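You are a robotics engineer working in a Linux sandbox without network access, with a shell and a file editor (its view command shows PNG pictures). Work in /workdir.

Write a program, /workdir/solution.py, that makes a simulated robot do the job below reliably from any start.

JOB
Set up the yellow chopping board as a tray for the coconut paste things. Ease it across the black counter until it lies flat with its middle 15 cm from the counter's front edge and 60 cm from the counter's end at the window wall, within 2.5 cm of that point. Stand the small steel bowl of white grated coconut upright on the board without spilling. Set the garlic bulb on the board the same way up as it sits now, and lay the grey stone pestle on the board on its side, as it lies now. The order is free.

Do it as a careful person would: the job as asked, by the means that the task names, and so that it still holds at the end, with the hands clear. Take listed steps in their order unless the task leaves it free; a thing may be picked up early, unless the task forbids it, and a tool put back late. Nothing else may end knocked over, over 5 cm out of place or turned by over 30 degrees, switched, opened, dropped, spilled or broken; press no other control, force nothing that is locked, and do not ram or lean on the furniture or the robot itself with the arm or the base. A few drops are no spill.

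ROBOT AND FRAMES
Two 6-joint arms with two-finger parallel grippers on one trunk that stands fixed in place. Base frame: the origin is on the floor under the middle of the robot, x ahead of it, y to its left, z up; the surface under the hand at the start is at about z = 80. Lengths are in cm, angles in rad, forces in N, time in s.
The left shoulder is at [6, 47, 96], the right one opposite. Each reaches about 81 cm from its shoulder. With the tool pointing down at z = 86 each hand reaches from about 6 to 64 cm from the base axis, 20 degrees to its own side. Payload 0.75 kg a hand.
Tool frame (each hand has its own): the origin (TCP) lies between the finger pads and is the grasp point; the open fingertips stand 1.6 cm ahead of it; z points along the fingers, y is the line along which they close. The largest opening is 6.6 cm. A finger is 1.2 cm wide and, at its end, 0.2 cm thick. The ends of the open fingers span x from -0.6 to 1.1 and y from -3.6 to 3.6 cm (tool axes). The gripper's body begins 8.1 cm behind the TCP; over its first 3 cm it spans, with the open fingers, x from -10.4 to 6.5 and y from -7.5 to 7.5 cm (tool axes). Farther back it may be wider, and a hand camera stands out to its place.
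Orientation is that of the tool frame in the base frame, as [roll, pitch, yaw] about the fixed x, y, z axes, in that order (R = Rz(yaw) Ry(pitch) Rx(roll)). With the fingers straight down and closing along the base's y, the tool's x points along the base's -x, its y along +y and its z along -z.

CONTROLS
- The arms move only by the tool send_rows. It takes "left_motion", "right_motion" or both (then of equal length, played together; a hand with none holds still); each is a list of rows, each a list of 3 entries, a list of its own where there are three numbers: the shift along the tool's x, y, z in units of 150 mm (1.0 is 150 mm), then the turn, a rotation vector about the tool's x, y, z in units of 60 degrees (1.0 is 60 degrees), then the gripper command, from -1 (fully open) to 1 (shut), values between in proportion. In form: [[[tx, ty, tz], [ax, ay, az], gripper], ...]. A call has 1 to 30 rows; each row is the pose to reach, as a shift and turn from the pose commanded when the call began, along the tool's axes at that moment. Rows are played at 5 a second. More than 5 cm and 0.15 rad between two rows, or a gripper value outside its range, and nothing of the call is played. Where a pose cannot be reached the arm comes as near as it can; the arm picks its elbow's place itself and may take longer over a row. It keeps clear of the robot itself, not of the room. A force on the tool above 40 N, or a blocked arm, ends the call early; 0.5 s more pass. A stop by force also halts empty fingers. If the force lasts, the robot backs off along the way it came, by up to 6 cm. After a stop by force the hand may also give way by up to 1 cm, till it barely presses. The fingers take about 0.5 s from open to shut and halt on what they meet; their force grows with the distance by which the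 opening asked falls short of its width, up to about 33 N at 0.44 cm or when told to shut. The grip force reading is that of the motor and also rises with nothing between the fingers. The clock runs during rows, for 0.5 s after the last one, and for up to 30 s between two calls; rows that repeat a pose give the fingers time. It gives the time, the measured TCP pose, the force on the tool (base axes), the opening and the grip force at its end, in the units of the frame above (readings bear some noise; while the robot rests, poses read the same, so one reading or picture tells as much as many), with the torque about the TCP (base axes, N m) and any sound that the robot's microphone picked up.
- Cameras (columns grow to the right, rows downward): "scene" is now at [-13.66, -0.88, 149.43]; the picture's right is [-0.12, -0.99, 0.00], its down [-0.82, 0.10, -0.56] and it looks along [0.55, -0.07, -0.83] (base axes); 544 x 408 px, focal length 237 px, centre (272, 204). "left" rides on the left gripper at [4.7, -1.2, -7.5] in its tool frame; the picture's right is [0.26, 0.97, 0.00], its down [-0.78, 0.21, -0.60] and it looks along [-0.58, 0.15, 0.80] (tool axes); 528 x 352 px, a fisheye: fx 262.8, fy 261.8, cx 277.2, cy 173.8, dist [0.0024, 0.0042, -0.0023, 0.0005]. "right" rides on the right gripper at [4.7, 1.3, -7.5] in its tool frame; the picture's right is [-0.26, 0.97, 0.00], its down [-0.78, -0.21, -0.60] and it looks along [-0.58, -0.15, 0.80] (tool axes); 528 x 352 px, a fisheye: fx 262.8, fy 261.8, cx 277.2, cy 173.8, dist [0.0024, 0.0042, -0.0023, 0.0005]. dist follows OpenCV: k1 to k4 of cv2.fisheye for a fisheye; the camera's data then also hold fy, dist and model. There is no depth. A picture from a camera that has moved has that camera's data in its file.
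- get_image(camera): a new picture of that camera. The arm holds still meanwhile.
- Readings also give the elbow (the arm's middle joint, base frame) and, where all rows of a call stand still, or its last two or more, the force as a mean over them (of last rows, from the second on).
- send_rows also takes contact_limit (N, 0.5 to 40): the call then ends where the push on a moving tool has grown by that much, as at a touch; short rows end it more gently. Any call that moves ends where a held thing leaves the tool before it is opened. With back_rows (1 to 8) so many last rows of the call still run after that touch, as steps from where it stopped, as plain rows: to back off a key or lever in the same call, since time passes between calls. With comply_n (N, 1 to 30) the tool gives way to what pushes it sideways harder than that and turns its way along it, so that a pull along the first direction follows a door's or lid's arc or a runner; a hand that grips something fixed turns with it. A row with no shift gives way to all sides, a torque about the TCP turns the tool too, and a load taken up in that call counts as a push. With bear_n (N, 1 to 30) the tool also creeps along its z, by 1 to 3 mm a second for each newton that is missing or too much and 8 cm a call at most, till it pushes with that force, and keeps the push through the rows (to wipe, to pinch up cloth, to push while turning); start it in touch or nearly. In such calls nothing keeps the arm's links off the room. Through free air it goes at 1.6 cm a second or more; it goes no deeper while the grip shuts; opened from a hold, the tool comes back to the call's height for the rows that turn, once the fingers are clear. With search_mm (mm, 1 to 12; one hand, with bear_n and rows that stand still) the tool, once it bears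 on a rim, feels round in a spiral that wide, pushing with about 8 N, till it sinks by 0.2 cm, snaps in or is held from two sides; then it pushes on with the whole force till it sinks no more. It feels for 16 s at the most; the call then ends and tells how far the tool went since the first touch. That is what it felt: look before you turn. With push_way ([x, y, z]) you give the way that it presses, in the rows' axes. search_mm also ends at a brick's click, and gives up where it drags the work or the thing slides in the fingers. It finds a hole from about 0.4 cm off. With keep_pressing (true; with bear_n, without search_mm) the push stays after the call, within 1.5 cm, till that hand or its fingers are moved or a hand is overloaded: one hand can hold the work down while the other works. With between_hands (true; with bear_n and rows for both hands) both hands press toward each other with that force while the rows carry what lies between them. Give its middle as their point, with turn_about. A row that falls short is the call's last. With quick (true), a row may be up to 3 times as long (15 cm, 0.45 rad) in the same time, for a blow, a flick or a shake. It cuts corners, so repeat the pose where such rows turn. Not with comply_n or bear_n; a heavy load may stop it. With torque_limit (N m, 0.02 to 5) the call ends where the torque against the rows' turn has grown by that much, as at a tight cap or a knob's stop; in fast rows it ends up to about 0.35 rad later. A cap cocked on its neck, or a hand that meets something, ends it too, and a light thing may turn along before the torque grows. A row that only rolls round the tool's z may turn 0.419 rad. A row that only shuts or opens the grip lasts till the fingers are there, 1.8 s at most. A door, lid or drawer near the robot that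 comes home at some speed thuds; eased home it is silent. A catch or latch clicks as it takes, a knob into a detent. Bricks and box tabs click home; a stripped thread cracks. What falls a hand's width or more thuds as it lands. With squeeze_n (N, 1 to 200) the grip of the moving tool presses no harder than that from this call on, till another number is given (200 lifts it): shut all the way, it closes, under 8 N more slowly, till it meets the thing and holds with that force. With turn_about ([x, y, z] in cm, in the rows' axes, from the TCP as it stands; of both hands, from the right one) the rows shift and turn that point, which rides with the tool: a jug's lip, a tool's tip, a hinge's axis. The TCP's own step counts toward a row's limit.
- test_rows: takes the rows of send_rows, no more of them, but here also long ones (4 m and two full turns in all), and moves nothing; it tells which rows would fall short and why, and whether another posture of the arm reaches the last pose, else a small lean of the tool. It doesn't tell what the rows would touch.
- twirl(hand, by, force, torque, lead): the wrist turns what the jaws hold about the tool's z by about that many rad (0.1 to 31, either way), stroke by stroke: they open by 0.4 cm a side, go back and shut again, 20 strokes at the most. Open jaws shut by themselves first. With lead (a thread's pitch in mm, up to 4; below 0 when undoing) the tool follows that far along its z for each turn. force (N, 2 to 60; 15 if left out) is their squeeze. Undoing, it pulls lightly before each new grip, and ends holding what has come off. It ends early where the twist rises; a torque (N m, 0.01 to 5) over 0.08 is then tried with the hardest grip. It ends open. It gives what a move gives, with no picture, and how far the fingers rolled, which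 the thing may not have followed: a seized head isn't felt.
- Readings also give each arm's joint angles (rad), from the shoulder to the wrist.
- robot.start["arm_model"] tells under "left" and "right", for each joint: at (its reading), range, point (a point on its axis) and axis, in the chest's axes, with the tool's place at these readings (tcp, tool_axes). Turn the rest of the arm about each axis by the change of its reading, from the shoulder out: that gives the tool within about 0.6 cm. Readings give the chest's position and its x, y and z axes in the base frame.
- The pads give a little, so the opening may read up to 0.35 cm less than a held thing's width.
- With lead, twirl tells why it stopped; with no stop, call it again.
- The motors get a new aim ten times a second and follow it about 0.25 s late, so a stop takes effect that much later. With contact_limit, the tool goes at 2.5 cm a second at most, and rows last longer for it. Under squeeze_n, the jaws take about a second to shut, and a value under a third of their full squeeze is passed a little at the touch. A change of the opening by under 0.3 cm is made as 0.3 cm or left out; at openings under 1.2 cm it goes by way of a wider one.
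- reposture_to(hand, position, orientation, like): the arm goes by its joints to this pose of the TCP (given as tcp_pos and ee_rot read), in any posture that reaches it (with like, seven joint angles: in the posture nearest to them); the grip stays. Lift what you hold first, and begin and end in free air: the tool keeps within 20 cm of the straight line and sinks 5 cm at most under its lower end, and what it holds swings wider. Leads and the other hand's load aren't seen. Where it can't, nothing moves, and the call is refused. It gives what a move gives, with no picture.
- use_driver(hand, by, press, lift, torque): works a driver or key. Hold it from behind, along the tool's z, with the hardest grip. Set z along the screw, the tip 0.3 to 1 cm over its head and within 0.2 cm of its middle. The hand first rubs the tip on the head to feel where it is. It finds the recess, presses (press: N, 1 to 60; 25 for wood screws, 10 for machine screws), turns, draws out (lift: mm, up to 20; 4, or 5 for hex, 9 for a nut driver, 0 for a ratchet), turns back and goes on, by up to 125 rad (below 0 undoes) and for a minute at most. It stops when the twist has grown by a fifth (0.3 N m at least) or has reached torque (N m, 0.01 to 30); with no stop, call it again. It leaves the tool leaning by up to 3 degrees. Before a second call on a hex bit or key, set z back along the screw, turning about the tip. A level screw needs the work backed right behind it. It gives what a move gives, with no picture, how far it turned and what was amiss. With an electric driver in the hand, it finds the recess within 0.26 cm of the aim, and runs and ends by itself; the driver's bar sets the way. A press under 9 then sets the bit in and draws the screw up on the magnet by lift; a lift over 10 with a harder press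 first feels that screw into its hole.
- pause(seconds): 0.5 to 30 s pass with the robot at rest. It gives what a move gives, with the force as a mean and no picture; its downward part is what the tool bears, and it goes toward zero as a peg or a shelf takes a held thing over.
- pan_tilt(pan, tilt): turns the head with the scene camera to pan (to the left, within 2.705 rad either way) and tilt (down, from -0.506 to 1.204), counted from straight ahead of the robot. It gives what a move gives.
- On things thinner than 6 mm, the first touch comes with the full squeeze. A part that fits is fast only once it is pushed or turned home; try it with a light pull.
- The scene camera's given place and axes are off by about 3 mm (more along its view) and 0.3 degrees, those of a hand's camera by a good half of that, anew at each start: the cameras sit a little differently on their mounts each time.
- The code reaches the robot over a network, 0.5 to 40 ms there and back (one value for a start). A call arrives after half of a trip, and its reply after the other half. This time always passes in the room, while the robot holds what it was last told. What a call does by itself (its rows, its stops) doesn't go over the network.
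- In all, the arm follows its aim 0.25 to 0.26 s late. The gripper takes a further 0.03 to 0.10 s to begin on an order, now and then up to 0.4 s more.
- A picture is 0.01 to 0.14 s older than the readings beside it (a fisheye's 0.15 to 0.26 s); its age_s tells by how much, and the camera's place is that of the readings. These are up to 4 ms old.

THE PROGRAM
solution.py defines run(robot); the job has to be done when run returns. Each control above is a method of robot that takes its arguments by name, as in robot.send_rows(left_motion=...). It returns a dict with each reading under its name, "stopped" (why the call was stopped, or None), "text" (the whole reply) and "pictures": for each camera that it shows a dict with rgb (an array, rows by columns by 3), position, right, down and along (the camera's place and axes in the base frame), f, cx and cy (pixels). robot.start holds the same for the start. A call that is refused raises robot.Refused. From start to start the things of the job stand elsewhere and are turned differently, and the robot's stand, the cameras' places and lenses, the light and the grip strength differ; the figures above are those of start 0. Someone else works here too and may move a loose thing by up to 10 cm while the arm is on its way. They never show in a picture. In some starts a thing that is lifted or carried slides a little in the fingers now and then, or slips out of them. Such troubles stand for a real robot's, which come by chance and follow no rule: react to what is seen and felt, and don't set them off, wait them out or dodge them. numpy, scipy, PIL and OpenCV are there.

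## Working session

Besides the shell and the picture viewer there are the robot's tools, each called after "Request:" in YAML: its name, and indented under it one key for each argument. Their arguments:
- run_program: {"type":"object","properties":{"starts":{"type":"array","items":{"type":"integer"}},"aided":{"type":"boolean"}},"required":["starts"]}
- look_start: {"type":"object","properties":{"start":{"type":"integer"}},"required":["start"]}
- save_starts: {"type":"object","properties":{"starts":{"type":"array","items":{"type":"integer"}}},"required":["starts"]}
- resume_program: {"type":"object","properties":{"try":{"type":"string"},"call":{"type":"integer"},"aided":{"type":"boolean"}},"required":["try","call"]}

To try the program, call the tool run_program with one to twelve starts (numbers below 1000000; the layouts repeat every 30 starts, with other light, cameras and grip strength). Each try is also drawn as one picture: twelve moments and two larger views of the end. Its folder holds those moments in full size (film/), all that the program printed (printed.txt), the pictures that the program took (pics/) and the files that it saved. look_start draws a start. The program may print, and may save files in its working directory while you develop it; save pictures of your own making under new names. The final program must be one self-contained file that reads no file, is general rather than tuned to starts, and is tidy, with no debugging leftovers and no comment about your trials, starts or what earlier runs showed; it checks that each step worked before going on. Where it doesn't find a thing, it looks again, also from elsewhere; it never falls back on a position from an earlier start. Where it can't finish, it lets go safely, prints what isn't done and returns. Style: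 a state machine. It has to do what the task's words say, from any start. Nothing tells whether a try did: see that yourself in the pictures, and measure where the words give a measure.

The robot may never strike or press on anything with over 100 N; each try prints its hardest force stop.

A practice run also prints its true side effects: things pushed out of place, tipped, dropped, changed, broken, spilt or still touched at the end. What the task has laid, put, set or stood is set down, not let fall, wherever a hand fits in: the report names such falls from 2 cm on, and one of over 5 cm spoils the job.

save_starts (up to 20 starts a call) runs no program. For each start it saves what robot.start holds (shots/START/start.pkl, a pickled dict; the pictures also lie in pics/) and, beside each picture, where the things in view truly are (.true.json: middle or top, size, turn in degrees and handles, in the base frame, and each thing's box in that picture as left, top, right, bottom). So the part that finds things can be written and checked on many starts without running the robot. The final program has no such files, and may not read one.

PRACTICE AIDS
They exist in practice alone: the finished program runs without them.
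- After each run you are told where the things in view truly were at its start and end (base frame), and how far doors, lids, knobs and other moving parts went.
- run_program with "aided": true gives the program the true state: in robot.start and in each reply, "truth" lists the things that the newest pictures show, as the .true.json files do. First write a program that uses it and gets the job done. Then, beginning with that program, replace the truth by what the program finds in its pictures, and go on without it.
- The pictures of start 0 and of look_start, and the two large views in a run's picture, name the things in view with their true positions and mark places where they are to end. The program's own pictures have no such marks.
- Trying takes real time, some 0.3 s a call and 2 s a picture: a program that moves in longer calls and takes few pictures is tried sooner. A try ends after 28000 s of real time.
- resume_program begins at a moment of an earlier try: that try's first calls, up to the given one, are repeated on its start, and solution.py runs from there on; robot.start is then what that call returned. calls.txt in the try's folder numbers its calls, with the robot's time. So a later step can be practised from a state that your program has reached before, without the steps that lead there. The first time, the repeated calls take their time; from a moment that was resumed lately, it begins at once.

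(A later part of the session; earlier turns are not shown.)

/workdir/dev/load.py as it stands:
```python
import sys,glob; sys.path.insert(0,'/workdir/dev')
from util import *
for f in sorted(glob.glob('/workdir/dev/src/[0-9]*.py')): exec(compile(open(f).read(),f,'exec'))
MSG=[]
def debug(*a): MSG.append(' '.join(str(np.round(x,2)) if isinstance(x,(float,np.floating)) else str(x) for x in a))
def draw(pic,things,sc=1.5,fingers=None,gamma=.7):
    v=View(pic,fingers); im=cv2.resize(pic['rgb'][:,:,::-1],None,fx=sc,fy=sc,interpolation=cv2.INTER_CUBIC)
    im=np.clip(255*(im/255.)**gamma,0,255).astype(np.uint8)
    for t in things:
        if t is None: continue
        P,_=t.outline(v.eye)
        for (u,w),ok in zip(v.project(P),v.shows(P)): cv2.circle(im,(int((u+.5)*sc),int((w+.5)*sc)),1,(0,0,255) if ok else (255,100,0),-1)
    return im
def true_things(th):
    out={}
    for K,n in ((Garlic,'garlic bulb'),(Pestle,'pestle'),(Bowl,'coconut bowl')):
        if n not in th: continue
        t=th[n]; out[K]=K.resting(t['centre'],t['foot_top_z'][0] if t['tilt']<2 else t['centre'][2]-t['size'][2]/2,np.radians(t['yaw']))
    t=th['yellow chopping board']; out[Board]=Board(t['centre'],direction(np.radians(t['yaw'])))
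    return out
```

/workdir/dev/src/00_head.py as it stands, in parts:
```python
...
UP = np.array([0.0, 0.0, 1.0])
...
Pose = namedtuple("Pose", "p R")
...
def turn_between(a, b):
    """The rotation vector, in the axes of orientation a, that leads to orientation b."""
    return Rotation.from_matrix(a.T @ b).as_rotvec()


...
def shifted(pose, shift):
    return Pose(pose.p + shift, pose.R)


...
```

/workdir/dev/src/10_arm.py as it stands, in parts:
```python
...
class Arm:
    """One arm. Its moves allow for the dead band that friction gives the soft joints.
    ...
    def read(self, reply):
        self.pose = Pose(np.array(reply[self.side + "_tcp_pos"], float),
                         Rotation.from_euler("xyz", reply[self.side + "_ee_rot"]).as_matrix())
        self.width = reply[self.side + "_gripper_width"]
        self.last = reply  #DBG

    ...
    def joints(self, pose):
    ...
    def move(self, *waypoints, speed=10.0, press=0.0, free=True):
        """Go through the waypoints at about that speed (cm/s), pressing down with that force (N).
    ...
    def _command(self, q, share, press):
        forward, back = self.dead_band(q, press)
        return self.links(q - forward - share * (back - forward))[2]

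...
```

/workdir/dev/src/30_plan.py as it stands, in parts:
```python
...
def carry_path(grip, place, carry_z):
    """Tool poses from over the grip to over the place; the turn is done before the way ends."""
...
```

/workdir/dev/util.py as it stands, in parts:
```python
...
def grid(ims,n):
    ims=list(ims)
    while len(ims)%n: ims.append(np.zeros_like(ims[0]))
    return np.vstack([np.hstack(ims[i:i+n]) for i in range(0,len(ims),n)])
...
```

Request:
run_program:
  starts: [90,91,92,94,96,97,100,101,103,105,107,109]

```text
start 90: the program ran to its end; ended at 140 s after 94 calls; force stops 0; side effects: none; picture: runs/018_start90/film.png
truly, at the start (base frame, cm): yellow chopping board middle [35.7, 1.6, 80.4], turned 0.0 degrees; counter front strip top [38.0, 40.0, 80.0], turned -90.0 degrees; coconut bowl middle [46.5, -27.9, 82.1], turned 18.0 degrees; garlic bulb middle [52.7, 5.8, 82.1], turned -44.0 degrees; pestle middle [28.6, 29.4, 81.9], turned -87.0 degrees; right burner knob middle [65.7, 20.6, 86.8], turned to 0.0 degrees (shut 0.0, open 180.0); serving spoon middle [52.6, 30.0, 81.1], turned 86.0 degrees; green plastic basin middle [69.1, -7.5, 85.6], turned -90.0 degrees; trivet middle [33.6, -49.0, 80.9], turned -90.0 degrees; potato middle [71.3, -4.5, 82.5], turned -70.0 degrees
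truly, at the end (base frame, cm): yellow chopping board middle [39.8, -5.7, 80.4], turned 0.0 degrees; counter front strip top [38.0, 40.0, 80.0], turned -90.0 degrees; coconut bowl middle [38.4, -13.8, 83.0], turned 50.0 degrees; garlic bulb middle [46.2, -6.8, 83.0], turned -37.0 degrees; pestle middle [39.4, 2.4, 82.8], turned -6.0 degrees; trivet middle [33.6, -49.0, 80.9], turned -90.0 degrees; blender plug middle [55.0, -63.8, 96.0], turned 180.0 degrees; serving spoon middle [52.6, 30.0, 81.1], turned 86.0 degrees; blender speed dial middle [65.7, -46.0, 88.5], turned to 0.0 degrees (shut 0.0, open 120.0); left burner knob middle [65.7, 55.0, 86.8], turned to 0.0 degrees (shut 0.0, open 180.0); blender cord middle [64.6, -58.7, 82.4]; grocery cupboard drawer middle [54.3, -40.0, 67.8], slid to 0.0 (shut 0.0, open 59.5); small steel bowl middle [72.1, 43.4, 93.3], turned -90.0 degrees; wooden spatula middle [72.4, 53.9, 99.5], turned 39.0 degrees; blender jug middle [75.0, -48.5, 105.3], turned -90.0 degrees
truly, parts that move: right burner knob turns from 0 (shut) to 180 (open) degrees: 0 at the start, 0 to 0 on the way, 0 at the end; left burner knob turns from 0 (shut) to 180 (open) degrees: 0 at the start, 0 to 0 on the way, 0 at the end; grocery cupboard drawer slides from 0 (shut) to 595 (open) mm: 0 at the start, 0 to 0 on the way, 0 at the end; blender speed dial turns from 0 (shut) to 120 (open) degrees: 0 at the start, 0 to 0 on the way, 0 at the end
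The tray is set.

start 91: the program ran to its end; ended at 152 s after 101 calls; force stops 0; side effects: none; picture: runs/018_start91/film.png
truly, at the start (base frame, cm): yellow chopping board middle [40.2, 10.3, 80.4], turned 0.0 degrees; counter front strip top [43.0, 40.0, 80.0], turned -90.0 degrees; coconut bowl middle [61.9, -29.3, 82.1], turned -61.0 degrees; garlic bulb middle [61.0, 2.5, 82.1], turned 146.0 degrees; pestle middle [41.1, 32.4, 81.9], turned -31.0 degrees; serving spoon middle [60.1, 30.0, 81.1], turned 86.0 degrees; right burner knob middle [70.7, 20.6, 86.8], turned to 0.0 degrees (shut 0.0, open 180.0)
truly, at the end (base frame, cm): yellow chopping board middle [44.5, -5.4, 80.4], turned 1.0 degrees; counter front strip top [43.0, 40.0, 80.0], turned -90.0 degrees; coconut bowl middle [43.8, -13.0, 83.0], turned -20.0 degrees; garlic bulb middle [50.6, -6.1, 83.0], turned 139.0 degrees; pestle middle [42.9, 3.1, 82.8], turned 1.0 degrees; trivet middle [41.1, -49.0, 80.9], turned -90.0 degrees; blender plug middle [60.0, -63.8, 96.0], turned -180.0 degrees; serving spoon middle [60.1, 30.0, 81.1], turned 86.0 degrees; blender speed dial middle [70.7, -46.0, 88.5], turned to 0.0 degrees (shut 0.0, open 120.0); left burner knob middle [70.7, 55.0, 86.8], turned to 0.0 degrees (shut 0.0, open 180.0); blender cord middle [69.6, -58.7, 82.4]; grocery cupboard drawer middle [59.3, -40.0, 67.8], slid to 0.0 (shut 0.0, open 59.5)
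truly, parts that move: right burner knob turns from 0 (shut) to 180 (open) degrees: 0 at the start, 0 to 0 on the way, 0 at the end; blender speed dial turns from 0 (shut) to 120 (open) degrees: 0 at the start, 0 to 0 on the way, 0 at the end; grocery cupboard drawer slides from 0 (shut) to 595 (open) mm: 0 at the start, 0 to 0 on the way, 0 at the end; left burner knob turns from 0 (shut) to 180 (open) degrees: 0 at the start, 0 to 0 on the way, 0 at the end; right vessel cupboard door turns from 0 (shut) to 108 (open) degrees: 0 at the start, 0 to 0 on the way, 0 at the end
The tray is set.

start 92: the program ran to its end; ended at 140 s after 96 calls; force stops 0; side effects: none; picture: runs/018_start92/film.png
truly, at the start (base frame, cm): yellow chopping board middle [37.8, -6.2, 80.4], turned 0.0 degrees; counter front strip top [43.0, 35.0, 80.0], turned -90.0 degrees; coconut bowl middle [49.4, -34.1, 82.1], turned -7.0 degrees; garlic bulb middle [54.4, -10.4, 82.1], turned 159.0 degrees; pestle middle [45.2, 22.1, 81.9], turned -177.0 degrees; serving spoon middle [58.6, 25.0, 81.1], turned 86.0 degrees; right burner knob middle [70.7, 15.6, 86.8], turned to 0.0 degrees (shut 0.0, open 180.0)
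truly, at the end (base frame, cm): yellow chopping board middle [44.9, -9.9, 80.4], turned 17.0 degrees; counter front strip top [43.0, 35.0, 80.0], turned -90.0 degrees; coconut bowl middle [45.6, -17.4, 83.0], turned 17.0 degrees; garlic bulb middle [50.2, -6.3, 83.0], turned 171.0 degrees; pestle middle [41.8, -0.9, 82.8], turned -175.0 degrees; trivet middle [39.6, -54.0, 80.9], turned -90.0 degrees; serving spoon middle [58.6, 25.0, 81.1], turned 86.0 degrees; blender speed dial middle [70.7, -51.0, 88.5], turned to 0.0 degrees (shut 0.0, open 120.0); left burner knob middle [70.7, 50.0, 86.8], turned to 0.0 degrees (shut 0.0, open 180.0); grocery cupboard drawer middle [59.3, -45.0, 67.8], slid to 0.0 (shut 0.0, open 59.5)
truly, parts that move: right burner knob turns from 0 (shut) to 180 (open) degrees: 0 at the start, 0 to 0 on the way, 0 at the end; blender speed dial turns from 0 (shut) to 120 (open) degrees: 0 at the start, 0 to 0 on the way, 0 at the end; grocery cupboard drawer slides from 0 (shut) to 595 (open) mm: 0 at the start, 0 to 0 on the way, 0 at the end; left burner knob turns from 0 (shut) to 180 (open) degrees: 0 at the start, 0 to 0 on the way, 0 at the end
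The tray is set.

start 94: the program ran to its end; ended at 147 s after 99 calls; force stops 0; side effects: none; picture: runs/018_start94/film.png
truly, at the start (base frame, cm): yellow chopping board middle [38.6, 10.2, 80.4], turned 0.0 degrees; counter front strip top [43.0, 40.0, 80.0], turned -90.0 degrees; coconut bowl middle [58.5, -29.8, 82.1], turned 115.0 degrees; garlic bulb middle [57.6, 6.7, 82.1], turned -152.0 degrees; pestle middle [44.8, 34.2, 81.9], turned -124.0 degrees; trivet middle [39.9, -49.0, 80.9], turned -90.0 degrees; green plastic basin middle [75.4, -7.5, 85.6], turned -90.0 degrees
truly, at the end (base frame, cm): yellow chopping board middle [44.7, -5.8, 80.4], turned 0.0 degrees; counter front strip top [43.0, 40.0, 80.0], turned -90.0 degrees; coconut bowl middle [43.5, -13.1, 83.0], turned 142.0 degrees; garlic bulb middle [50.3, -7.3, 83.0], turned -141.0 degrees; pestle middle [45.4, 2.3, 82.8], turned -180.0 degrees; trivet middle [39.9, -49.0, 80.9], turned -90.0 degrees; blender plug middle [60.0, -63.8, 96.0], turned -180.0 degrees; serving spoon middle [58.9, 30.0, 81.1], turned 86.0 degrees; blender speed dial middle [70.7, -46.0, 88.5], turned to 0.0 degrees (shut 0.0, open 120.0); left burner knob middle [70.7, 55.0, 86.8], turned to 0.0 degrees (shut 0.0, open 180.0); blender cord middle [69.6, -58.7, 82.4]; grocery cupboard drawer middle [59.3, -40.0, 67.8], slid to 0.0 (shut 0.0, open 59.5)
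truly, parts that move: left burner knob turns from 0 (shut) to 180 (open) degrees: 0 at the start, 0 to 0 on the way, 0 at the end; grocery cupboard drawer slides from 0 (shut) to 595 (open) mm: 0 at the start, 0 to 0 on the way, 0 at the end; blender speed dial turns from 0 (shut) to 120 (open) degrees: 0 at the start, 0 to 0 on the way, 0 at the end; right burner knob turns from 0 (shut) to 180 (open) degrees: 0 at the start, 0 to 0 on the way, 0 at the end; right vessel cupboard door turns from 0 (shut) to 108 (open) degrees: 0 at the start, 0 to 0 on the way, 0 at the end
The tray is set.

start 96: the program ran to its end; ended at 142 s after 97 calls; force stops 0; side effects: none; picture: runs/018_start96/film.png
truly, at the start (base frame, cm): yellow chopping board middle [34.8, -1.0, 80.4], turned 0.0 degrees; counter front strip top [38.0, 40.0, 80.0], turned -90.0 degrees; coconut bowl middle [40.8, -30.4, 82.1], turned -149.0 degrees; garlic bulb middle [53.9, -7.3, 82.1], turned 144.0 degrees; pestle middle [33.7, 27.3, 81.9], turned -90.0 degrees; right burner knob middle [65.7, 20.6, 86.8], turned to 0.0 degrees (shut 0.0, open 180.0); serving spoon middle [54.6, 30.0, 81.1], turned 86.0 degrees; green plastic basin middle [71.1, -7.5, 85.6], turned -90.0 degrees; potato middle [73.3, -4.5, 82.5], turned -70.0 degrees
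truly, at the end (base frame, cm): yellow chopping board middle [39.3, -4.7, 80.4], turned 0.0 degrees; counter front strip top [38.0, 40.0, 80.0], turned -90.0 degrees; coconut bowl middle [36.7, -11.4, 83.0], turned -118.0 degrees; garlic bulb middle [45.0, -2.3, 83.0], turned 138.0 degrees; pestle middle [38.4, 4.2, 82.8], turned 1.0 degrees; trivet middle [35.6, -49.0, 80.9], turned -90.0 degrees; blender plug middle [55.0, -63.8, 96.0], turned 180.0 degrees; serving spoon middle [54.6, 30.0, 81.1], turned 86.0 degrees; blender speed dial middle [65.7, -46.0, 88.5], turned to 0.0 degrees (shut 0.0, open 120.0); left burner knob middle [65.7, 55.0, 86.8], turned to 0.0 degrees (shut 0.0, open 180.0); blender cord middle [64.6, -58.7, 82.4]; small steel bowl middle [72.1, 43.4, 93.3], turned -90.0 degrees; grocery cupboard drawer middle [54.3, -40.0, 67.8], slid to 0.0 (shut 0.0, open 59.5); wooden spatula middle [72.4, 53.9, 99.5], turned 39.0 degrees; blender jug middle [75.0, -48.5, 105.3], turned -90.0 degrees
truly, parts that move: right burner knob turns from 0 (shut) to 180 (open) degrees: 0 at the start, 0 to 0 on the way, 0 at the end; left burner knob turns from 0 (shut) to 180 (open) degrees: 0 at the start, 0 to 0 on the way, 0 at the end; blender speed dial turns from 0 (shut) to 120 (open) degrees: 0 at the start, 0 to 0 on the way, 0 at the end; grocery cupboard drawer slides from 0 (shut) to 595 (open) mm: 0 at the start, 0 to 0 on the way, 0 at the end
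The tray is set.

start 97: the program ran to its end; ended at 142 s after 93 calls; force stops 0; side effects: none; picture: runs/018_start97/film.png
truly, at the start (base frame, cm): yellow chopping board middle [33.8, 3.3, 80.4], turned 0.0 degrees; counter front strip top [38.0, 40.0, 80.0], turned -90.0 degrees; coconut bowl middle [43.6, -31.0, 82.1], turned -103.0 degrees; garlic bulb middle [55.4, 10.4, 82.1], turned 115.0 degrees; pestle middle [35.5, 38.3, 81.9], turned -116.0 degrees; right burner knob middle [65.7, 20.6, 86.8], turned to 0.0 degrees (shut 0.0, open 180.0); serving spoon middle [54.2, 30.0, 81.1], turned 86.0 degrees; trivet middle [35.2, -49.0, 80.9], turned -90.0 degrees; green plastic basin middle [70.7, -7.5, 85.6], turned -90.0 degrees; small steel bowl middle [72.1, 43.4, 93.3], turned -90.0 degrees; potato middle [72.9, -4.5, 82.5], turned -70.0 degrees; black cooking pot middle [82.4, 19.3, 100.2], turned -20.0 degrees
truly, at the end (base frame, cm): yellow chopping board middle [39.8, -5.3, 80.4], turned 0.0 degrees; counter front strip top [38.0, 40.0, 80.0], turned -90.0 degrees; coconut bowl middle [37.6, -12.9, 83.0], turned -69.0 degrees; garlic bulb middle [45.3, -5.6, 83.0], turned 112.0 degrees; pestle middle [38.9, 2.1, 82.8], turned -179.0 degrees; trivet middle [35.2, -49.0, 80.9], turned -90.0 degrees; blender plug middle [55.0, -63.8, 96.0], turned -180.0 degrees; serving spoon middle [54.2, 30.0, 81.1], turned 86.0 degrees; blender speed dial middle [65.7, -46.0, 88.5], turned to 0.0 degrees (shut 0.0, open 120.0); left burner knob middle [65.7, 55.0, 86.8], turned to 0.0 degrees (shut 0.0, open 180.0); blender cord middle [64.6, -58.7, 82.4]; grocery cupboard drawer middle [54.3, -40.0, 67.8], slid to 0.0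 (shut 0.0, open 59.5); small steel bowl middle [72.1, 43.4, 93.3], turned -90.0 degrees; wooden spatula middle [72.4, 53.9, 99.5], turned 39.0 degrees; blender jug middle [75.0, -48.5, 105.3], turned -90.0 degrees
truly, parts that move: right burner knob turns from 0 (shut) to 180 (open) degrees: 0 at the start, 0 to 0 on the way, 0 at the end; left burner knob turns from 0 (shut) to 180 (open) degrees: 0 at the start, 0 to 0 on the way, 0 at the end; blender speed dial turns from 0 (shut) to 120 (open) degrees: 0 at the start, 0 to 0 on the way, 0 at the end; grocery cupboard drawer slides from 0 (shut) to 595 (open) mm: 0 at the start, 0 to 0 on the way, 0 at the end; right vessel cupboard door turns from 0 (shut) to 108 (open) degrees: 0 at the start, 0 to 0 on the way, 0 at the end
The tray is set.

start 100: the program ran to its end; ended at 143 s after 98 calls; force stops 0; side effects: none; picture: runs/018_start100/film.png
truly, at the start (base frame, cm): yellow chopping board middle [39.7, -1.6, 80.4], turned 0.0 degrees; counter front strip top [43.0, 40.0, 80.0], turned -90.0 degrees; coconut bowl middle [35.6, -28.8, 82.1], turned 166.0 degrees; garlic bulb middle [67.7, 10.0, 82.1], turned 61.0 degrees; pestle middle [40.3, 30.2, 81.9], turned -33.0 degrees; trivet middle [41.5, -49.0, 80.9], turned -90.0 degrees; serving spoon middle [60.5, 30.0, 81.1], turned 86.0 degrees
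truly, at the end (base frame, cm): yellow chopping board middle [44.8, -4.5, 80.4], turned -2.0 degrees; counter front strip top [43.0, 40.0, 80.0], turned -90.0 degrees; coconut bowl middle [42.4, -10.7, 83.0], turned -172.0 degrees; garlic bulb middle [49.7, -3.4, 83.0], turned 62.0 degrees; pestle middle [43.9, 4.8, 82.8], turned -3.0 degrees; trivet middle [41.5, -49.0, 80.9], turned -90.0 degrees; blender plug middle [60.0, -63.8, 96.0], turned -180.0 degrees; serving spoon middle [60.5, 30.0, 81.1], turned 86.0 degrees; blender speed dial middle [70.7, -46.0, 88.5], turned to 0.0 degrees (shut 0.0, open 120.0); left burner knob middle [70.7, 55.0, 86.8], turned to 0.0 degrees (shut 0.0, open 180.0); blender cord middle [69.6, -58.7, 82.4]; grocery cupboard drawer middle [59.3, -40.0, 67.8], slid to 0.0 (shut 0.0, open 59.5)
truly, parts that move: left burner knob turns from 0 (shut) to 180 (open) degrees: 0 at the start, 0 to 0 on the way, 0 at the end; grocery cupboard drawer slides from 0 (shut) to 595 (open) mm: 0 at the start, 0 to 0 on the way, 0 at the end; blender speed dial turns from 0 (shut) to 120 (open) degrees: 0 at the start, 0 to 0 on the way, 0 at the end; right burner knob turns from 0 (shut) to 180 (open) degrees: 0 at the start, 0 to 0 on the way, 0 at the end
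The tray is set.

start 101: the program ran to its end; ended at 140 s after 94 calls; force stops 0; side effects: none; picture: runs/018_start101/film.png
truly, at the start (base frame, cm): yellow chopping board middle [34.8, 2.8, 80.4], turned 0.0 degrees; counter front strip top [38.0, 40.0, 80.0], turned -90.0 degrees; coconut bowl middle [39.1, -30.9, 82.1], turned 7.0 degrees; garlic bulb middle [52.6, -0.4, 82.1], turned -145.0 degrees; pestle middle [42.9, 30.4, 81.9], turned -80.0 degrees; serving spoon middle [52.7, 30.0, 81.1], turned 86.0 degrees; right burner knob middle [65.7, 20.6, 86.8], turned to 0.0 degrees (shut 0.0, open 180.0); small steel bowl middle [72.1, 43.4, 93.3], turned -90.0 degrees
truly, at the end (base frame, cm): yellow chopping board middle [39.3, -5.1, 80.4], turned 0.0 degrees; counter front strip top [38.0, 40.0, 80.0], turned -90.0 degrees; coconut bowl middle [38.0, -12.5, 83.0], turned 37.0 degrees; garlic bulb middle [45.8, -3.7, 83.0], turned -151.0 degrees; pestle middle [39.0, 3.7, 82.8], turned 2.0 degrees; trivet middle [33.7, -49.0, 80.9], turned -90.0 degrees; blender plug middle [55.0, -63.8, 96.0], turned 180.0 degrees; serving spoon middle [52.7, 30.0, 81.1], turned 86.0 degrees; blender speed dial middle [65.7, -46.0, 88.5], turned to 0.0 degrees (shut 0.0, open 120.0); left burner knob middle [65.7, 55.0, 86.8], turned to 0.0 degrees (shut 0.0, open 180.0); blender cord middle [64.6, -58.7, 82.4]; grocery cupboard drawer middle [54.3, -40.0, 67.8], slid to 0.0 (shut 0.0, open 59.5); small steel bowl middle [72.1, 43.4, 93.3], turned -90.0 degrees; wooden spatula middle [72.4, 53.9, 99.5], turned 39.0 degrees; blender jug middle [75.0, -48.5, 105.3], turned -90.0 degrees
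truly, parts that move: right burner knob turns from 0 (shut) to 180 (open) degrees: 0 at the start, 0 to 0 on the way, 0 at the end; left burner knob turns from 0 (shut) to 180 (open) degrees: 0 at the start, 0 to 0 on the way, 0 at the end; blender speed dial turns from 0 (shut) to 120 (open) degrees: 0 at the start, 0 to 0 on the way, 0 at the end; grocery cupboard drawer slides from 0 (shut) to 595 (open) mm: 0 at the start, 0 to 0 on the way, 0 at the end
The tray is set.

start 103: the program ran to its end; ended at 151 s after 99 calls; force stops 0; side effects: spilled 5 ml or g; something was spilt; picture: runs/018_start103/film.png
truly, at the start (base frame, cm): yellow chopping board middle [39.3, 1.4, 80.4], turned 0.0 degrees; counter front strip top [38.0, 35.0, 80.0], turned -90.0 degrees; coconut bowl middle [55.9, -39.4, 82.1], turned 53.0 degrees; garlic bulb middle [58.9, 4.8, 82.1], turned -140.0 degrees; pestle middle [32.1, 27.4, 81.9], turned 118.0 degrees; right burner knob middle [65.7, 15.6, 86.8], turned to 0.0 degrees (shut 0.0, open 180.0); serving spoon middle [57.0, 25.0, 81.1], turned 86.0 degrees; green plastic basin middle [73.5, -12.5, 85.6], turned -90.0 degrees; trivet middle [38.0, -54.0, 80.9], turned -90.0 degrees
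truly, at the end (base frame, cm): yellow chopping board middle [39.5, -10.2, 80.4], turned 0.0 degrees; counter front strip top [38.0, 35.0, 80.0], turned -90.0 degrees; coconut bowl middle [38.3, -17.1, 83.0], turned 88.0 degrees; garlic bulb middle [44.6, -6.8, 83.0], turned -155.0 degrees; pestle middle [39.5, 0.8, 82.8], turned -178.0 degrees; trivet middle [38.0, -54.0, 80.9], turned -90.0 degrees; blender speed dial middle [65.7, -51.0, 88.5], turned to 0.0 degrees (shut 0.0, open 120.0); serving spoon middle [57.0, 25.0, 81.1], turned 86.0 degrees; left burner knob middle [65.7, 50.0, 86.8], turned to 0.0 degrees (shut 0.0, open 180.0); grocery cupboard drawer middle [54.3, -45.0, 67.8], slid to 0.0 (shut 0.0, open 59.5); wooden spatula middle [72.4, 48.9, 99.5], turned 39.0 degrees; blender cord middle [64.6, -63.7, 82.4]; small steel bowl middle [72.1, 38.4, 93.3], turned -90.0 degrees; blender jug middle [75.0, -53.5, 105.3], turned -90.0 degrees
truly, parts that move: right burner knob turns from 0 (shut) to 180 (open) degrees: 0 at the start, 0 to 0 on the way, 0 at the end; grocery cupboard drawer slides from 0 (shut) to 595 (open) mm: 0 at the start, 0 to 0 on the way, 0 at the end; blender speed dial turns from 0 (shut) to 120 (open) degrees: 0 at the start, 0 to 0 on the way, 0 at the end; left burner knob turns from 0 (shut) to 180 (open) degrees: 0 at the start, 0 to 0 on the way, 0 at the end; right vessel cupboard door turns from 0 (shut) to 108 (open) degrees: 0 at the start, 0 to 0 on the way, 0 at the end
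The tray is set.

start 105: the program ran to its end; ended at 140 s after 97 calls; force stops 0; side effects: none; picture: runs/018_start105/film.png
truly, at the start (base frame, cm): yellow chopping board middle [33.6, 4.9, 80.4], turned 0.0 degrees; counter front strip top [38.0, 40.0, 80.0], turned -90.0 degrees; coconut bowl middle [35.3, -29.3, 82.1], turned -118.0 degrees; garlic bulb middle [49.2, 5.1, 82.1], turned -129.0 degrees; pestle middle [41.6, 31.2, 81.9], turned -157.0 degrees; serving spoon middle [54.7, 30.0, 81.1], turned 86.0 degrees; right burner knob middle [65.7, 20.6, 86.8], turned to 0.0 degrees (shut 0.0, open 180.0); trivet middle [35.7, -49.0, 80.9], turned -90.0 degrees; small steel bowl middle [72.1, 43.4, 93.3], turned -90.0 degrees; green plastic basin middle [71.2, -7.5, 85.6], turned -90.0 degrees
truly, at the end (base frame, cm): yellow chopping board middle [39.9, -5.0, 80.4], turned 2.0 degrees; counter front strip top [38.0, 40.0, 80.0], turned -90.0 degrees; coconut bowl middle [38.9, -13.6, 83.0], turned -98.0 degrees; garlic bulb middle [46.0, -4.5, 83.0], turned -136.0 degrees; pestle middle [40.3, 3.7, 82.8], turned -178.0 degrees; trivet middle [35.7, -49.0, 80.9], turned -90.0 degrees; blender plug middle [55.0, -63.8, 96.0], turned 180.0 degrees; serving spoon middle [54.7, 30.0, 81.1], turned 86.0 degrees; blender speed dial middle [65.7, -46.0, 88.5], turned to 0.0 degrees (shut 0.0, open 120.0); left burner knob middle [65.7, 55.0, 86.8], turned to 0.0 degrees (shut 0.0, open 180.0); blender cord middle [64.6, -58.7, 82.4]; grocery cupboard drawer middle [54.3, -40.0, 67.8], slid to 0.0 (shut 0.0, open 59.5); small steel bowl middle [72.1, 43.4, 93.3], turned -90.0 degrees; wooden spatula middle [72.4, 53.9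, 99.5], turned 39.0 degrees; blender jug middle [75.0, -48.5, 105.3], turned -90.0 degrees
truly, parts that move: right burner knob turns from 0 (shut) to 180 (open) degrees: 0 at the start, 0 to 0 on the way, 0 at the end; left burner knob turns from 0 (shut) to 180 (open) degrees: 0 at the start, 0 to 0 on the way, 0 at the end; blender speed dial turns from 0 (shut) to 120 (open) degrees: 0 at the start, 0 to 0 on the way, 0 at the end; grocery cupboard drawer slides from 0 (shut) to 595 (open) mm: 0 at the start, 0 to 0 on the way, 0 at the end
The tray is set.

start 107: the program ran to its end; ended at 176 s after 121 calls; force stops 0; side effects: none; picture: runs/018_start107/film.png
truly, at the start (base frame, cm): yellow chopping board middle [33.1, 11.2, 80.4], turned 0.0 degrees; counter front strip top [38.0, 40.0, 80.0], turned -90.0 degrees; coconut bowl middle [49.4, -34.3, 82.1], turned -1.0 degrees; garlic bulb middle [51.0, -7.2, 82.1], turned 163.0 degrees; pestle middle [30.7, 34.9, 81.9], turned 150.0 degrees; serving spoon middle [52.4, 30.0, 81.1], turned 86.0 degrees
truly, at the end (base frame, cm): yellow chopping board middle [39.7, -4.7, 80.4], turned 1.0 degrees; counter front strip top [38.0, 40.0, 80.0], turned -90.0 degrees; coconut bowl middle [38.0, -12.4, 83.0], turned 33.0 degrees; garlic bulb middle [44.8, -5.4, 83.0], turned 166.0 degrees; pestle middle [39.6, 5.5, 82.3], turned -174.0 degrees; trivet middle [33.4, -49.0, 80.9], turned -90.0 degrees; blender plug middle [55.0, -63.8, 96.0], turned -180.0 degrees; serving spoon middle [52.4, 30.0, 81.1], turned 86.0 degrees; blender speed dial middle [65.7, -46.0, 88.5], turned to 0.0 degrees (shut 0.0, open 120.0); left burner knob middle [65.7, 55.0, 86.8], turned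 to 0.0 degrees (shut 0.0, open 180.0); blender cord middle [64.6, -58.7, 82.4]; grocery cupboard drawer middle [54.3, -40.0, 67.8], slid to 0.0 (shut 0.0, open 59.5); small steel bowl middle [72.1, 43.4, 93.3], turned -90.0 degrees; wooden spatula middle [72.4, 53.9, 99.5], turned 39.0 degrees; blender jug middle [75.0, -48.5, 105.3], turned -90.0 degrees
truly, parts that move: blender speed dial turns from 0 (shut) to 120 (open) degrees: 0 at the start, 0 to 0 on the way, 0 at the end; grocery cupboard drawer slides from 0 (shut) to 595 (open) mm: 0 at the start, 0 to 0 on the way, 0 at the end; left burner knob turns from 0 (shut) to 180 (open) degrees: 0 at the start, 0 to 0 on the way, 0 at the end; right burner knob turns from 0 (shut) to 180 (open) degrees: 0 at the start, 0 to 0 on the way, 0 at the end; right vessel cupboard door turns from 0 (shut) to 108 (open) degrees: 0 at the start, 0 to 0 on the way, 0 at the end
carry: stopped in row 14 (left hand): the held thing left the tool; the commanded pose is now the measured one
The tray is set.

start 109: the program ran to its end; ended at 139 s after 95 calls; force stops 0; side effects: none; picture: runs/018_start109/film.png
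truly, at the start (base frame, cm): yellow chopping board middle [37.3, 1.9, 80.4], turned 0.0 degrees; counter front strip top [38.0, 40.0, 80.0], turned -90.0 degrees; coconut bowl middle [50.2, -31.7, 82.1], turned 173.0 degrees; garlic bulb middle [60.0, 10.2, 82.1], turned 23.0 degrees; pestle middle [30.4, 22.9, 81.9], turned 12.0 degrees; serving spoon middle [53.8, 30.0, 81.1], turned 86.0 degrees; right burner knob middle [65.7, 20.6, 86.8], turned to 0.0 degrees (shut 0.0, open 180.0); green plastic basin middle [70.3, -7.5, 85.6], turned -90.0 degrees; trivet middle [34.8, -49.0, 80.9], turned -90.0 degrees; potato middle [72.5, -4.5, 82.5], turned -70.0 degrees
truly, at the end (base frame, cm): yellow chopping board middle [39.1, -5.4, 80.4], turned 0.0 degrees; counter front strip top [38.0, 40.0, 80.0], turned -90.0 degrees; coconut bowl middle [37.6, -13.2, 83.0], turned -151.0 degrees; garlic bulb middle [45.7, -4.8, 83.0], turned 21.0 degrees; pestle middle [40.0, 3.8, 82.8], turned -3.0 degrees; trivet middle [34.8, -49.0, 80.9], turned -90.0 degrees; blender plug middle [55.0, -63.8, 96.0], turned 180.0 degrees; serving spoon middle [53.8, 30.0, 81.1], turned 86.0 degrees; blender speed dial middle [65.7, -46.0, 88.5], turned to 0.0 degrees (shut 0.0, open 120.0); left burner knob middle [65.7, 55.0, 86.8], turned to 0.0 degrees (shut 0.0, open 180.0); blender cord middle [64.6, -58.7, 82.4]; grocery cupboard drawer middle [54.3, -40.0, 67.8], slid to 0.0 (shut 0.0, open 59.5); small steel bowl middle [72.1, 43.4, 93.3], turned -90.0 degrees; wooden spatula middle [72.4, 53.9, 99.5], turned 39.0 degrees; blender jug middle [75.0, -48.5, 105.3], turned -90.0 degrees
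truly, parts that move: right burner knob turns from 0 (shut) to 180 (open) degrees: 0 at the start, 0 to 0 on the way, 0 at the end; left burner knob turns from 0 (shut) to 180 (open) degrees: 0 at the start, 0 to 0 on the way, 0 at the end; blender speed dial turns from 0 (shut) to 120 (open) degrees: 0 at the start, 0 to 0 on the way, 0 at the end; grocery cupboard drawer slides from 0 (shut) to 595 (open) mm: 0 at the start, 0 to 0 on the way, 0 at the end
The tray is set.
```

```bash
cd /workdir/dev; grep -v ^cand ../runs/018_start103/notes.txt | awk '/plan coconut/{p=1} /plan pestle/{p=0} p' | cut -c1-200; grep -n -i -E "sound|thud|spil" ../runs/018_start103/calls.txt | head
```

```text
plan coconut bowl ('right', np.float64(0.3583347523356962), array([-1.99, -8.  ,  4.2 ]), 83.0)
STATE approach
move right [ 49.54 -40.02  90.64] err [ 0.01  0.05 -0.06] bias [ 0.82  1.9  -1.61] w 3.6 F [3.2, 0.5, 6.2] 80.3
PIC 15 right coconut bowl 
inspect coconut bowl [ 55.43 -38.88  84.24] d [-0.24  0.16  0.04] ax [ 0.02 -0.07  1.  ] m 0.89 local [0.14 5.05 7.1 ]
move right [ 49.74 -39.79  87.51] err [-0.13 -0.02 -0.05] bias [ 1.43 -0.05  2.71] w 3.6 F [3.0, -0.1, 6.2] 82.5
PIC 16 right coconut bowl 
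inspect coconut bowl [ 55.5  -39.39  84.18] d [ 0.07 -0.51 -0.06] ax [ 0.01 -0.07  1.  ] m 0.83 local [-0.52  5.37  4.07]
move right [ 50.34 -40.21  83.69] err [-0.04  0.    0.  ] bias [ 2.33 -0.68  3.63] w 3.6 F [1.8, 1.1, 5.3] 84.9
PIC 17 right coconut bowl 
inspect coconut bowl [ 55.7  -39.73  84.19] d [ 0.27 -0.85 -0.04] ax [ 0.03 -0.06  1.  ] m 0.8 local [-0.37  5.42  0.25]
move right [ 50.53 -40.56  83.7 ] err [0.16 0.02 0.14] bias [ 3.29 -2.43  3.28] w 3.6 F [-15.6, -2.0, 0.8] 86.2
STATE take
gripped 0.3
PIC 18 right coconut bowl 
inspect coconut bowl [ 55.76 -39.62  84.24] d [0.07 0.11 0.05] ax [ 0.02 -0.06  1.  ] m 0.84 local [0.24 5.15 0.36]
move right [ 50.71 -40.63  86.85] err [ 0.26 -0.04  0.15] bias [ 3.29 -2.43  3.28] w 0.3 F [-0.1, 0.6, -9.6] 89.9
STATE carry
PIC 19 right coconut bowl 
inspect coconut bowl [ 55.95 -39.65  88.01] d [-0.08  0.01  0.66] ax [0.03 0.14 0.99] m 0.5 local [ 0.26  5.16 -0.26]
PIC 20 scene scene 
board (array([39.77, -9.89, 80.9 ]), np.float64(0.040039524999987766), np.float64(0.9860929724054566))
move right [ 34.17 -21.55  86.85] err [ 0.07 -0.07  0.04] bias [ 2.26 -4.54  5.62] w 0.27 F [8.7, 6.0, -4.6] 98.3
PIC 21 right coconut bowl 
inspect coconut bowl [ 38.01 -18.    86.96] d [ 0.14 -0.04 -0.3 ] ax [ 0.02 -0.06  1.  ] m 0.79 local [0.11 5.17 0.72]
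PIC 22 scene scene 
board (array([39.78, -9.84, 80.9 ]), np.float64(0.15040363553180203), np.float64(0.7547566058622439))
STATE set_down
move right [ 34.16 -21.54  85.73] err [ 0.12  0.06 -0.06] bias [ 1.31 -3.22  5.84] w 0.27 F [2.6, 1.0, 6.1] 100.1
move right [ 34.16 -21.54  84.18] err [0.29 0.18 0.83] bias [ 1.31 -3.22  5.84] w 0.27 F [1.8, -0.2, 21.0] 101.8
lower 0.55 lag 0.83
PIC 23 right coconut bowl 
inspect coconut bowl [ 38.24 -17.83  85.25] d [0.46 0.05 0.15] ax [-0.03 -0.08  1.  ] m 0.86 local [0.03 5.15 0.66]
move right [ 33.71 -22.05  90.97] err [0.19 0.18 0.18] bias [ 1.31 -3.22  5.84] w 3.57 F [1.2, 0.1, -10.0] 106.4
PIC 24 right coconut bowl 
inspect coconut bowl [ 37.74 -17.12  85.45] d [-0.03  0.76  0.35] ax [ 0.04 -0.08  1.  ] m 1.0 local [0.9  4.92 6.7 ]
STATE survey
move right [ 33.9  -21.87  94.  ] err [0.17 0.14 0.24] bias [ 1.31 -3.22  5.84] w 3.57 F [0.4, -1.3, -8.8] 107.7
move right [ 32.03 -46.99 102.  ] err [ 0.18 -0.14  0.22] bias [-4.37 -3.    0.48] w 3.57 F [3.6, 1.0, -5.3] 110.8
PIC 25 scene scene 
survey (array([39.76, -9.88]), np.float64(-0.1)) [('coco', array([ 38.05, -16.81]), 1.85), ('pest', array([32.46, 27.74]), 1.81), ('garl', array([45.08, -6.39]), 1.71)]
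STATE choose
```

View /workdir/runs/018_start103/film.png

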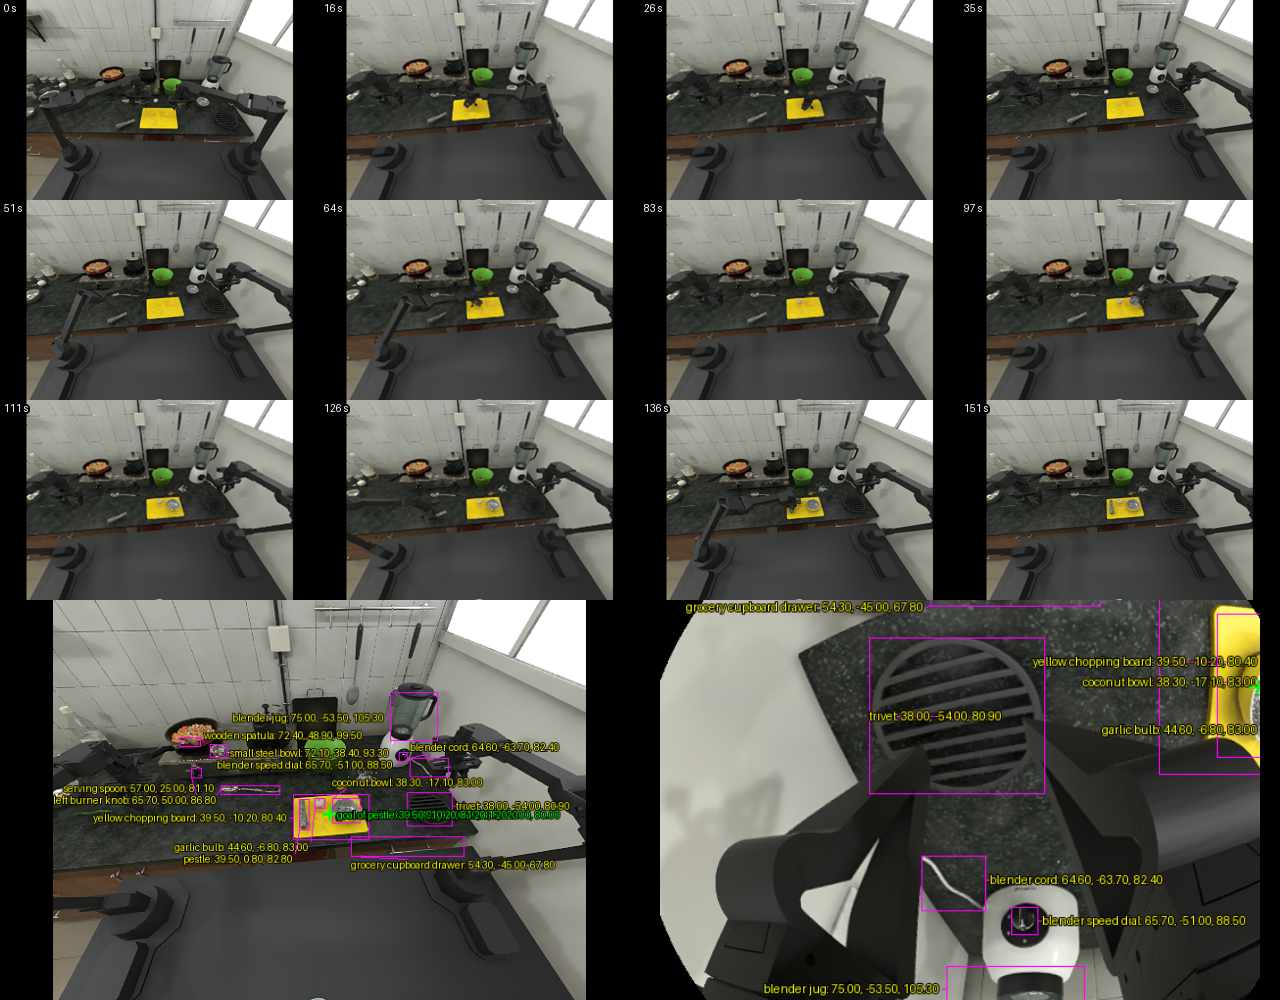

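```bash
cd /workdir/dev; python - <<'E'
exec(open('/workdir/dev/load.py').read())
import pickle
L=pickle.load(open('/workdir/runs/018_start103/log.pkl','rb'))
ims=[np.ascontiguousarray(np.asarray(L[i]['pic']['rgb'])[:,:,::-1]) for i in (16,17,18,19,21)]
s=np.ascontiguousarray(np.asarray(L[25]['pic']['rgb'])[:,:,::-1])
ims.append(cv2.resize(s[130:248,260:436],(528,352),interpolation=cv2.INTER_CUBIC))
cv2.imwrite('a.png',grid(ims,3))
E
```

```text
(no output)
```

View /workdir/dev/a.png

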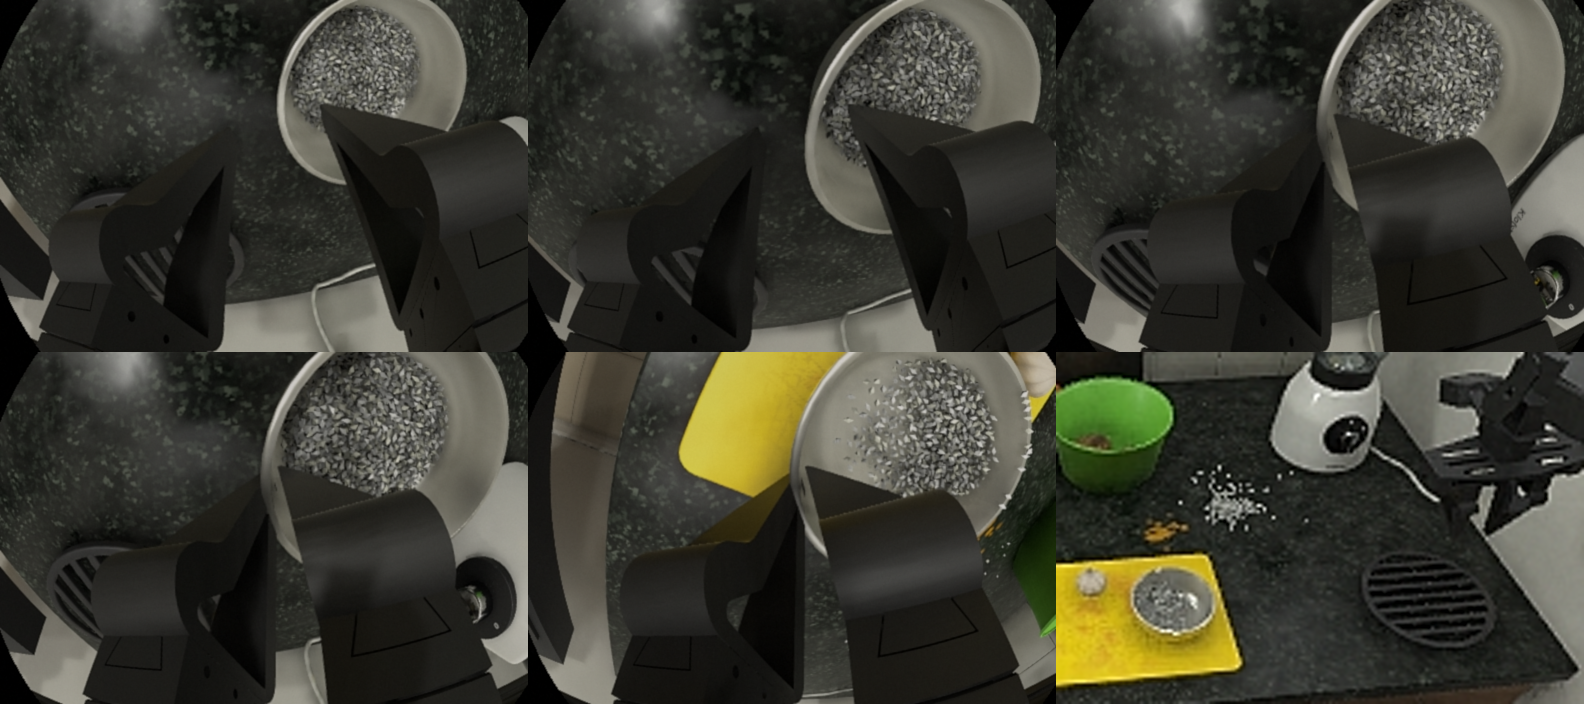

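```bash
cd /workdir/runs/018_start103; sed -n 50,62p calls.txt | cut -c1-400; ls; ls film pics | head -70 | tr '\n' ' '
```

```text
50 84.9 s send_rows
51 84.9 s get_image
52 86.2 s send_rows
53 87.5 s send_rows
54 87.5 s get_image
55 89.9 s send_rows
56 89.9 s get_image
57 89.9 s get_image
58 96.8 s send_rows
59 98.3 s send_rows
60 98.3 s get_image
61 98.3 s get_image
62 100.1 s send_rows
calls.txt
film
film.png
log.pkl
notes.txt
pics
printed.txt
solution.py
film: 00_0s.png 01_16s.png 02_26s.png 03_35s.png 04_51s.png 05_64s.png 06_83s.png 07_97s.png 08_111s.png 09_126s.png 10_136s.png 11_151s.png  pics: 000_left.json 000_left.png 000_right.json 000_right.png 000_scene.json 000_scene.png 007_scene.json 007_scene.png 010_scene.json 010_scene.png 017_scene.json 017_scene.png 024_scene.json 024_scene.png 027_left.json 027_left.png 029_left.json 029_left.png 031_left.json 031_left.png 034_left.json 034_left.png 036_left.json 036_left.png 037_scene.json 037_scene.png 040_left.json 040_left.png 041_scene.json 041_scene.png 046_left.json 046_left.png 050_left.json 050_left.png 056_scene.json 056_scene.png 058_right.json 058_right.png 061_right.json 061_right.png 063_right.json 063_right.png 066_right.json 066_right.png 069_right.json 069_right.png 070_scene.json 070_scene.png 074_right.json 074_right.png 075_scene.json 075_scene.png 078_right.json 078_right.png 083_right.json 
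```

```bash
cd /workdir/dev; cat > t_rows.py <<'E'
exec(open('/workdir/dev/load.py').read())
import pickle
L=pickle.load(open('/workdir/runs/018_start103/log.pkl','rb'))
class R:
    start=pickle.load(open(glob.glob('/workdir/shots/13/start.pkl')[0],'rb'))
arm=Arm(R,'right')
grip=Pose(*L[19]['pose']); end=Pose(*L[21]['pose'])
arm.pose=grip; arm.load=1.0
out=[]
arm._play=lambda c,**k: out.extend(c)
arm.commanded=arm._command(arm.joints(grip),1.0,0)
globals()['debug']=lambda *a:None
path=carry_path(grip,shifted(end,-2.1*UP),83.0)
arm.move(*path,speed=4.0)
prev=arm.commanded
for c in out[:14]:
    print((c.p-prev.p).round(2),np.degrees(turn_between(prev.R,c.R)).round(1),np.degrees(arm.joints(c)).round(1)); prev=c
E
python t_rows.py; cat load.py | head -20
```

```text
[-0.79  0.3  -0.71] [ 1.1  0.1 -0.6] [ 8.3 30.  87.9  0.3 50.9 89. ]
[-0.4   0.45 -0.03] [ 0.   0.2 -1. ] [ 8.9 29.5 88.8  0.4 50.5 88.5]
[-0.53  0.6  -0.04] [ 0.   0.2 -1.4] [ 9.7 28.8 89.9  0.5 50.1 87.8]
[-0.53  0.6  -0.04] [ 0.   0.2 -1.4] [10.5 28.2 91.   0.6 49.7 87.1]
[-0.53  0.6  -0.04] [ 0.   0.2 -1.4] [11.4 27.6 92.   0.7 49.3 86.5]
[-0.53  0.6  -0.04] [ 0.   0.2 -1.4] [12.3 27.  93.   0.8 48.9 85.9]
[-0.53  0.6  -0.03] [ 0.   0.2 -1.4] [13.1 26.4 93.9  0.9 48.5 85.3]
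[-0.53  0.6  -0.03] [ 0.   0.2 -1.4] [14.1 25.8 94.9  1.  48.2 84.7]
[-0.53  0.6  -0.03] [ 0.   0.3 -1.4] [15.  25.3 95.8  1.1 47.9 84.1]
[-0.53  0.6  -0.03] [ 0.   0.3 -1.4] [15.9 24.8 96.6  1.2 47.6 83.6]
[-0.53  0.6  -0.03] [ 0.   0.3 -1.4] [16.9 24.3 97.4  1.3 47.3 83.1]
[-0.53  0.6  -0.03] [ 0.   0.3 -1.4] [17.9 23.8 98.2  1.4 47.  82.6]
[-0.53  0.6  -0.03] [ 0.   0.3 -1.4] [18.8 23.3 98.9  1.5 46.7 82.1]
[-0.53  0.6  -0.02] [ 0.   0.3 -1.4] [19.9 22.9 99.6  1.6 46.5 81.6]
import sys,glob; sys.path.insert(0,'/workdir/dev')
from util import *
for f in sorted(glob.glob('/workdir/dev/src/[0-9]*.py')): exec(compile(open(f).read(),f,'exec'))
MSG=[]
def debug(*a): MSG.append(' '.join(str(np.round(x,2)) if isinstance(x,(float,np.floating)) else str(x) for x in a))
def draw(pic,things,sc=1.5,fingers=None,gamma=.7):
    v=View(pic,fingers); im=cv2.resize(pic['rgb'][:,:,::-1],None,fx=sc,fy=sc,interpolation=cv2.INTER_CUBIC)
    im=np.clip(255*(im/255.)**gamma,0,255).astype(np.uint8)
    for t in things:
        if t is None: continue
        P,_=t.outline(v.eye)
        for (u,w),ok in zip(v.project(P),v.shows(P)): cv2.circle(im,(int((u+.5)*sc),int((w+.5)*sc)),1,(0,0,255) if ok else (255,100,0),-1)
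    return im
def true_things(th):
    out={}
    for K,n in ((Garlic,'garlic bulb'),(Pestle,'pestle'),(Bowl,'coconut bowl')):
        if n not in th: continue
        t=th[n]; out[K]=K.resting(t['centre'],t['foot_top_z'][0] if t['tilt']<2 else t['centre'][2]-t['size'][2]/2,np.radians(t['yaw']))
    t=th['yellow chopping board']; out[Board]=Board(t['centre'],direction(np.radians(t['yaw'])))
    return out
```

```bash
cd /workdir/dev; cat > e7.py <<'E'
import numpy as np, pickle
def run(robot):
    pics=[]
    def look(tag):
        r=robot.get_image(camera='right'); pics.append(r['pictures']['right']['rgb'])
        t=[t for t in r.get('truth') or [] if t['name']=='coconut bowl']
        print(tag,r['time'],r['right_tcp_pos'],r['right_gripper_width'],r['right_finger_force'],t and (t[0]['centre'],t[0]['tilt']))
    from scipy.spatial.transform import Rotation as Ro
    look('start')
    R=Ro.from_euler('xyz',robot.start['right_ee_rot']).as_matrix()
    for k in range(6):
        off=np.array([-0.6,0.1,-0.7]) if k==0 else np.zeros(3)
        rows=[[(R.T@(off+np.array([-0.53,0.6,-0.03])*(i+1))/15).tolist(),[0,0,-1.4*(i+1)/60],1.0] for i in range(4)]
        r=robot.send_rows(right_motion=rows); R=R@Ro.from_rotvec([0,0,np.radians(-5.6)]).as_matrix()
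        if r['stopped'] or 'sound' in r['text']: print(r['text'][-300:])
        look(k)
    pickle.dump(pics,open('pics.pkl','wb'))
E
cp e7.py ../solution.py
```

```text
(no output)
```

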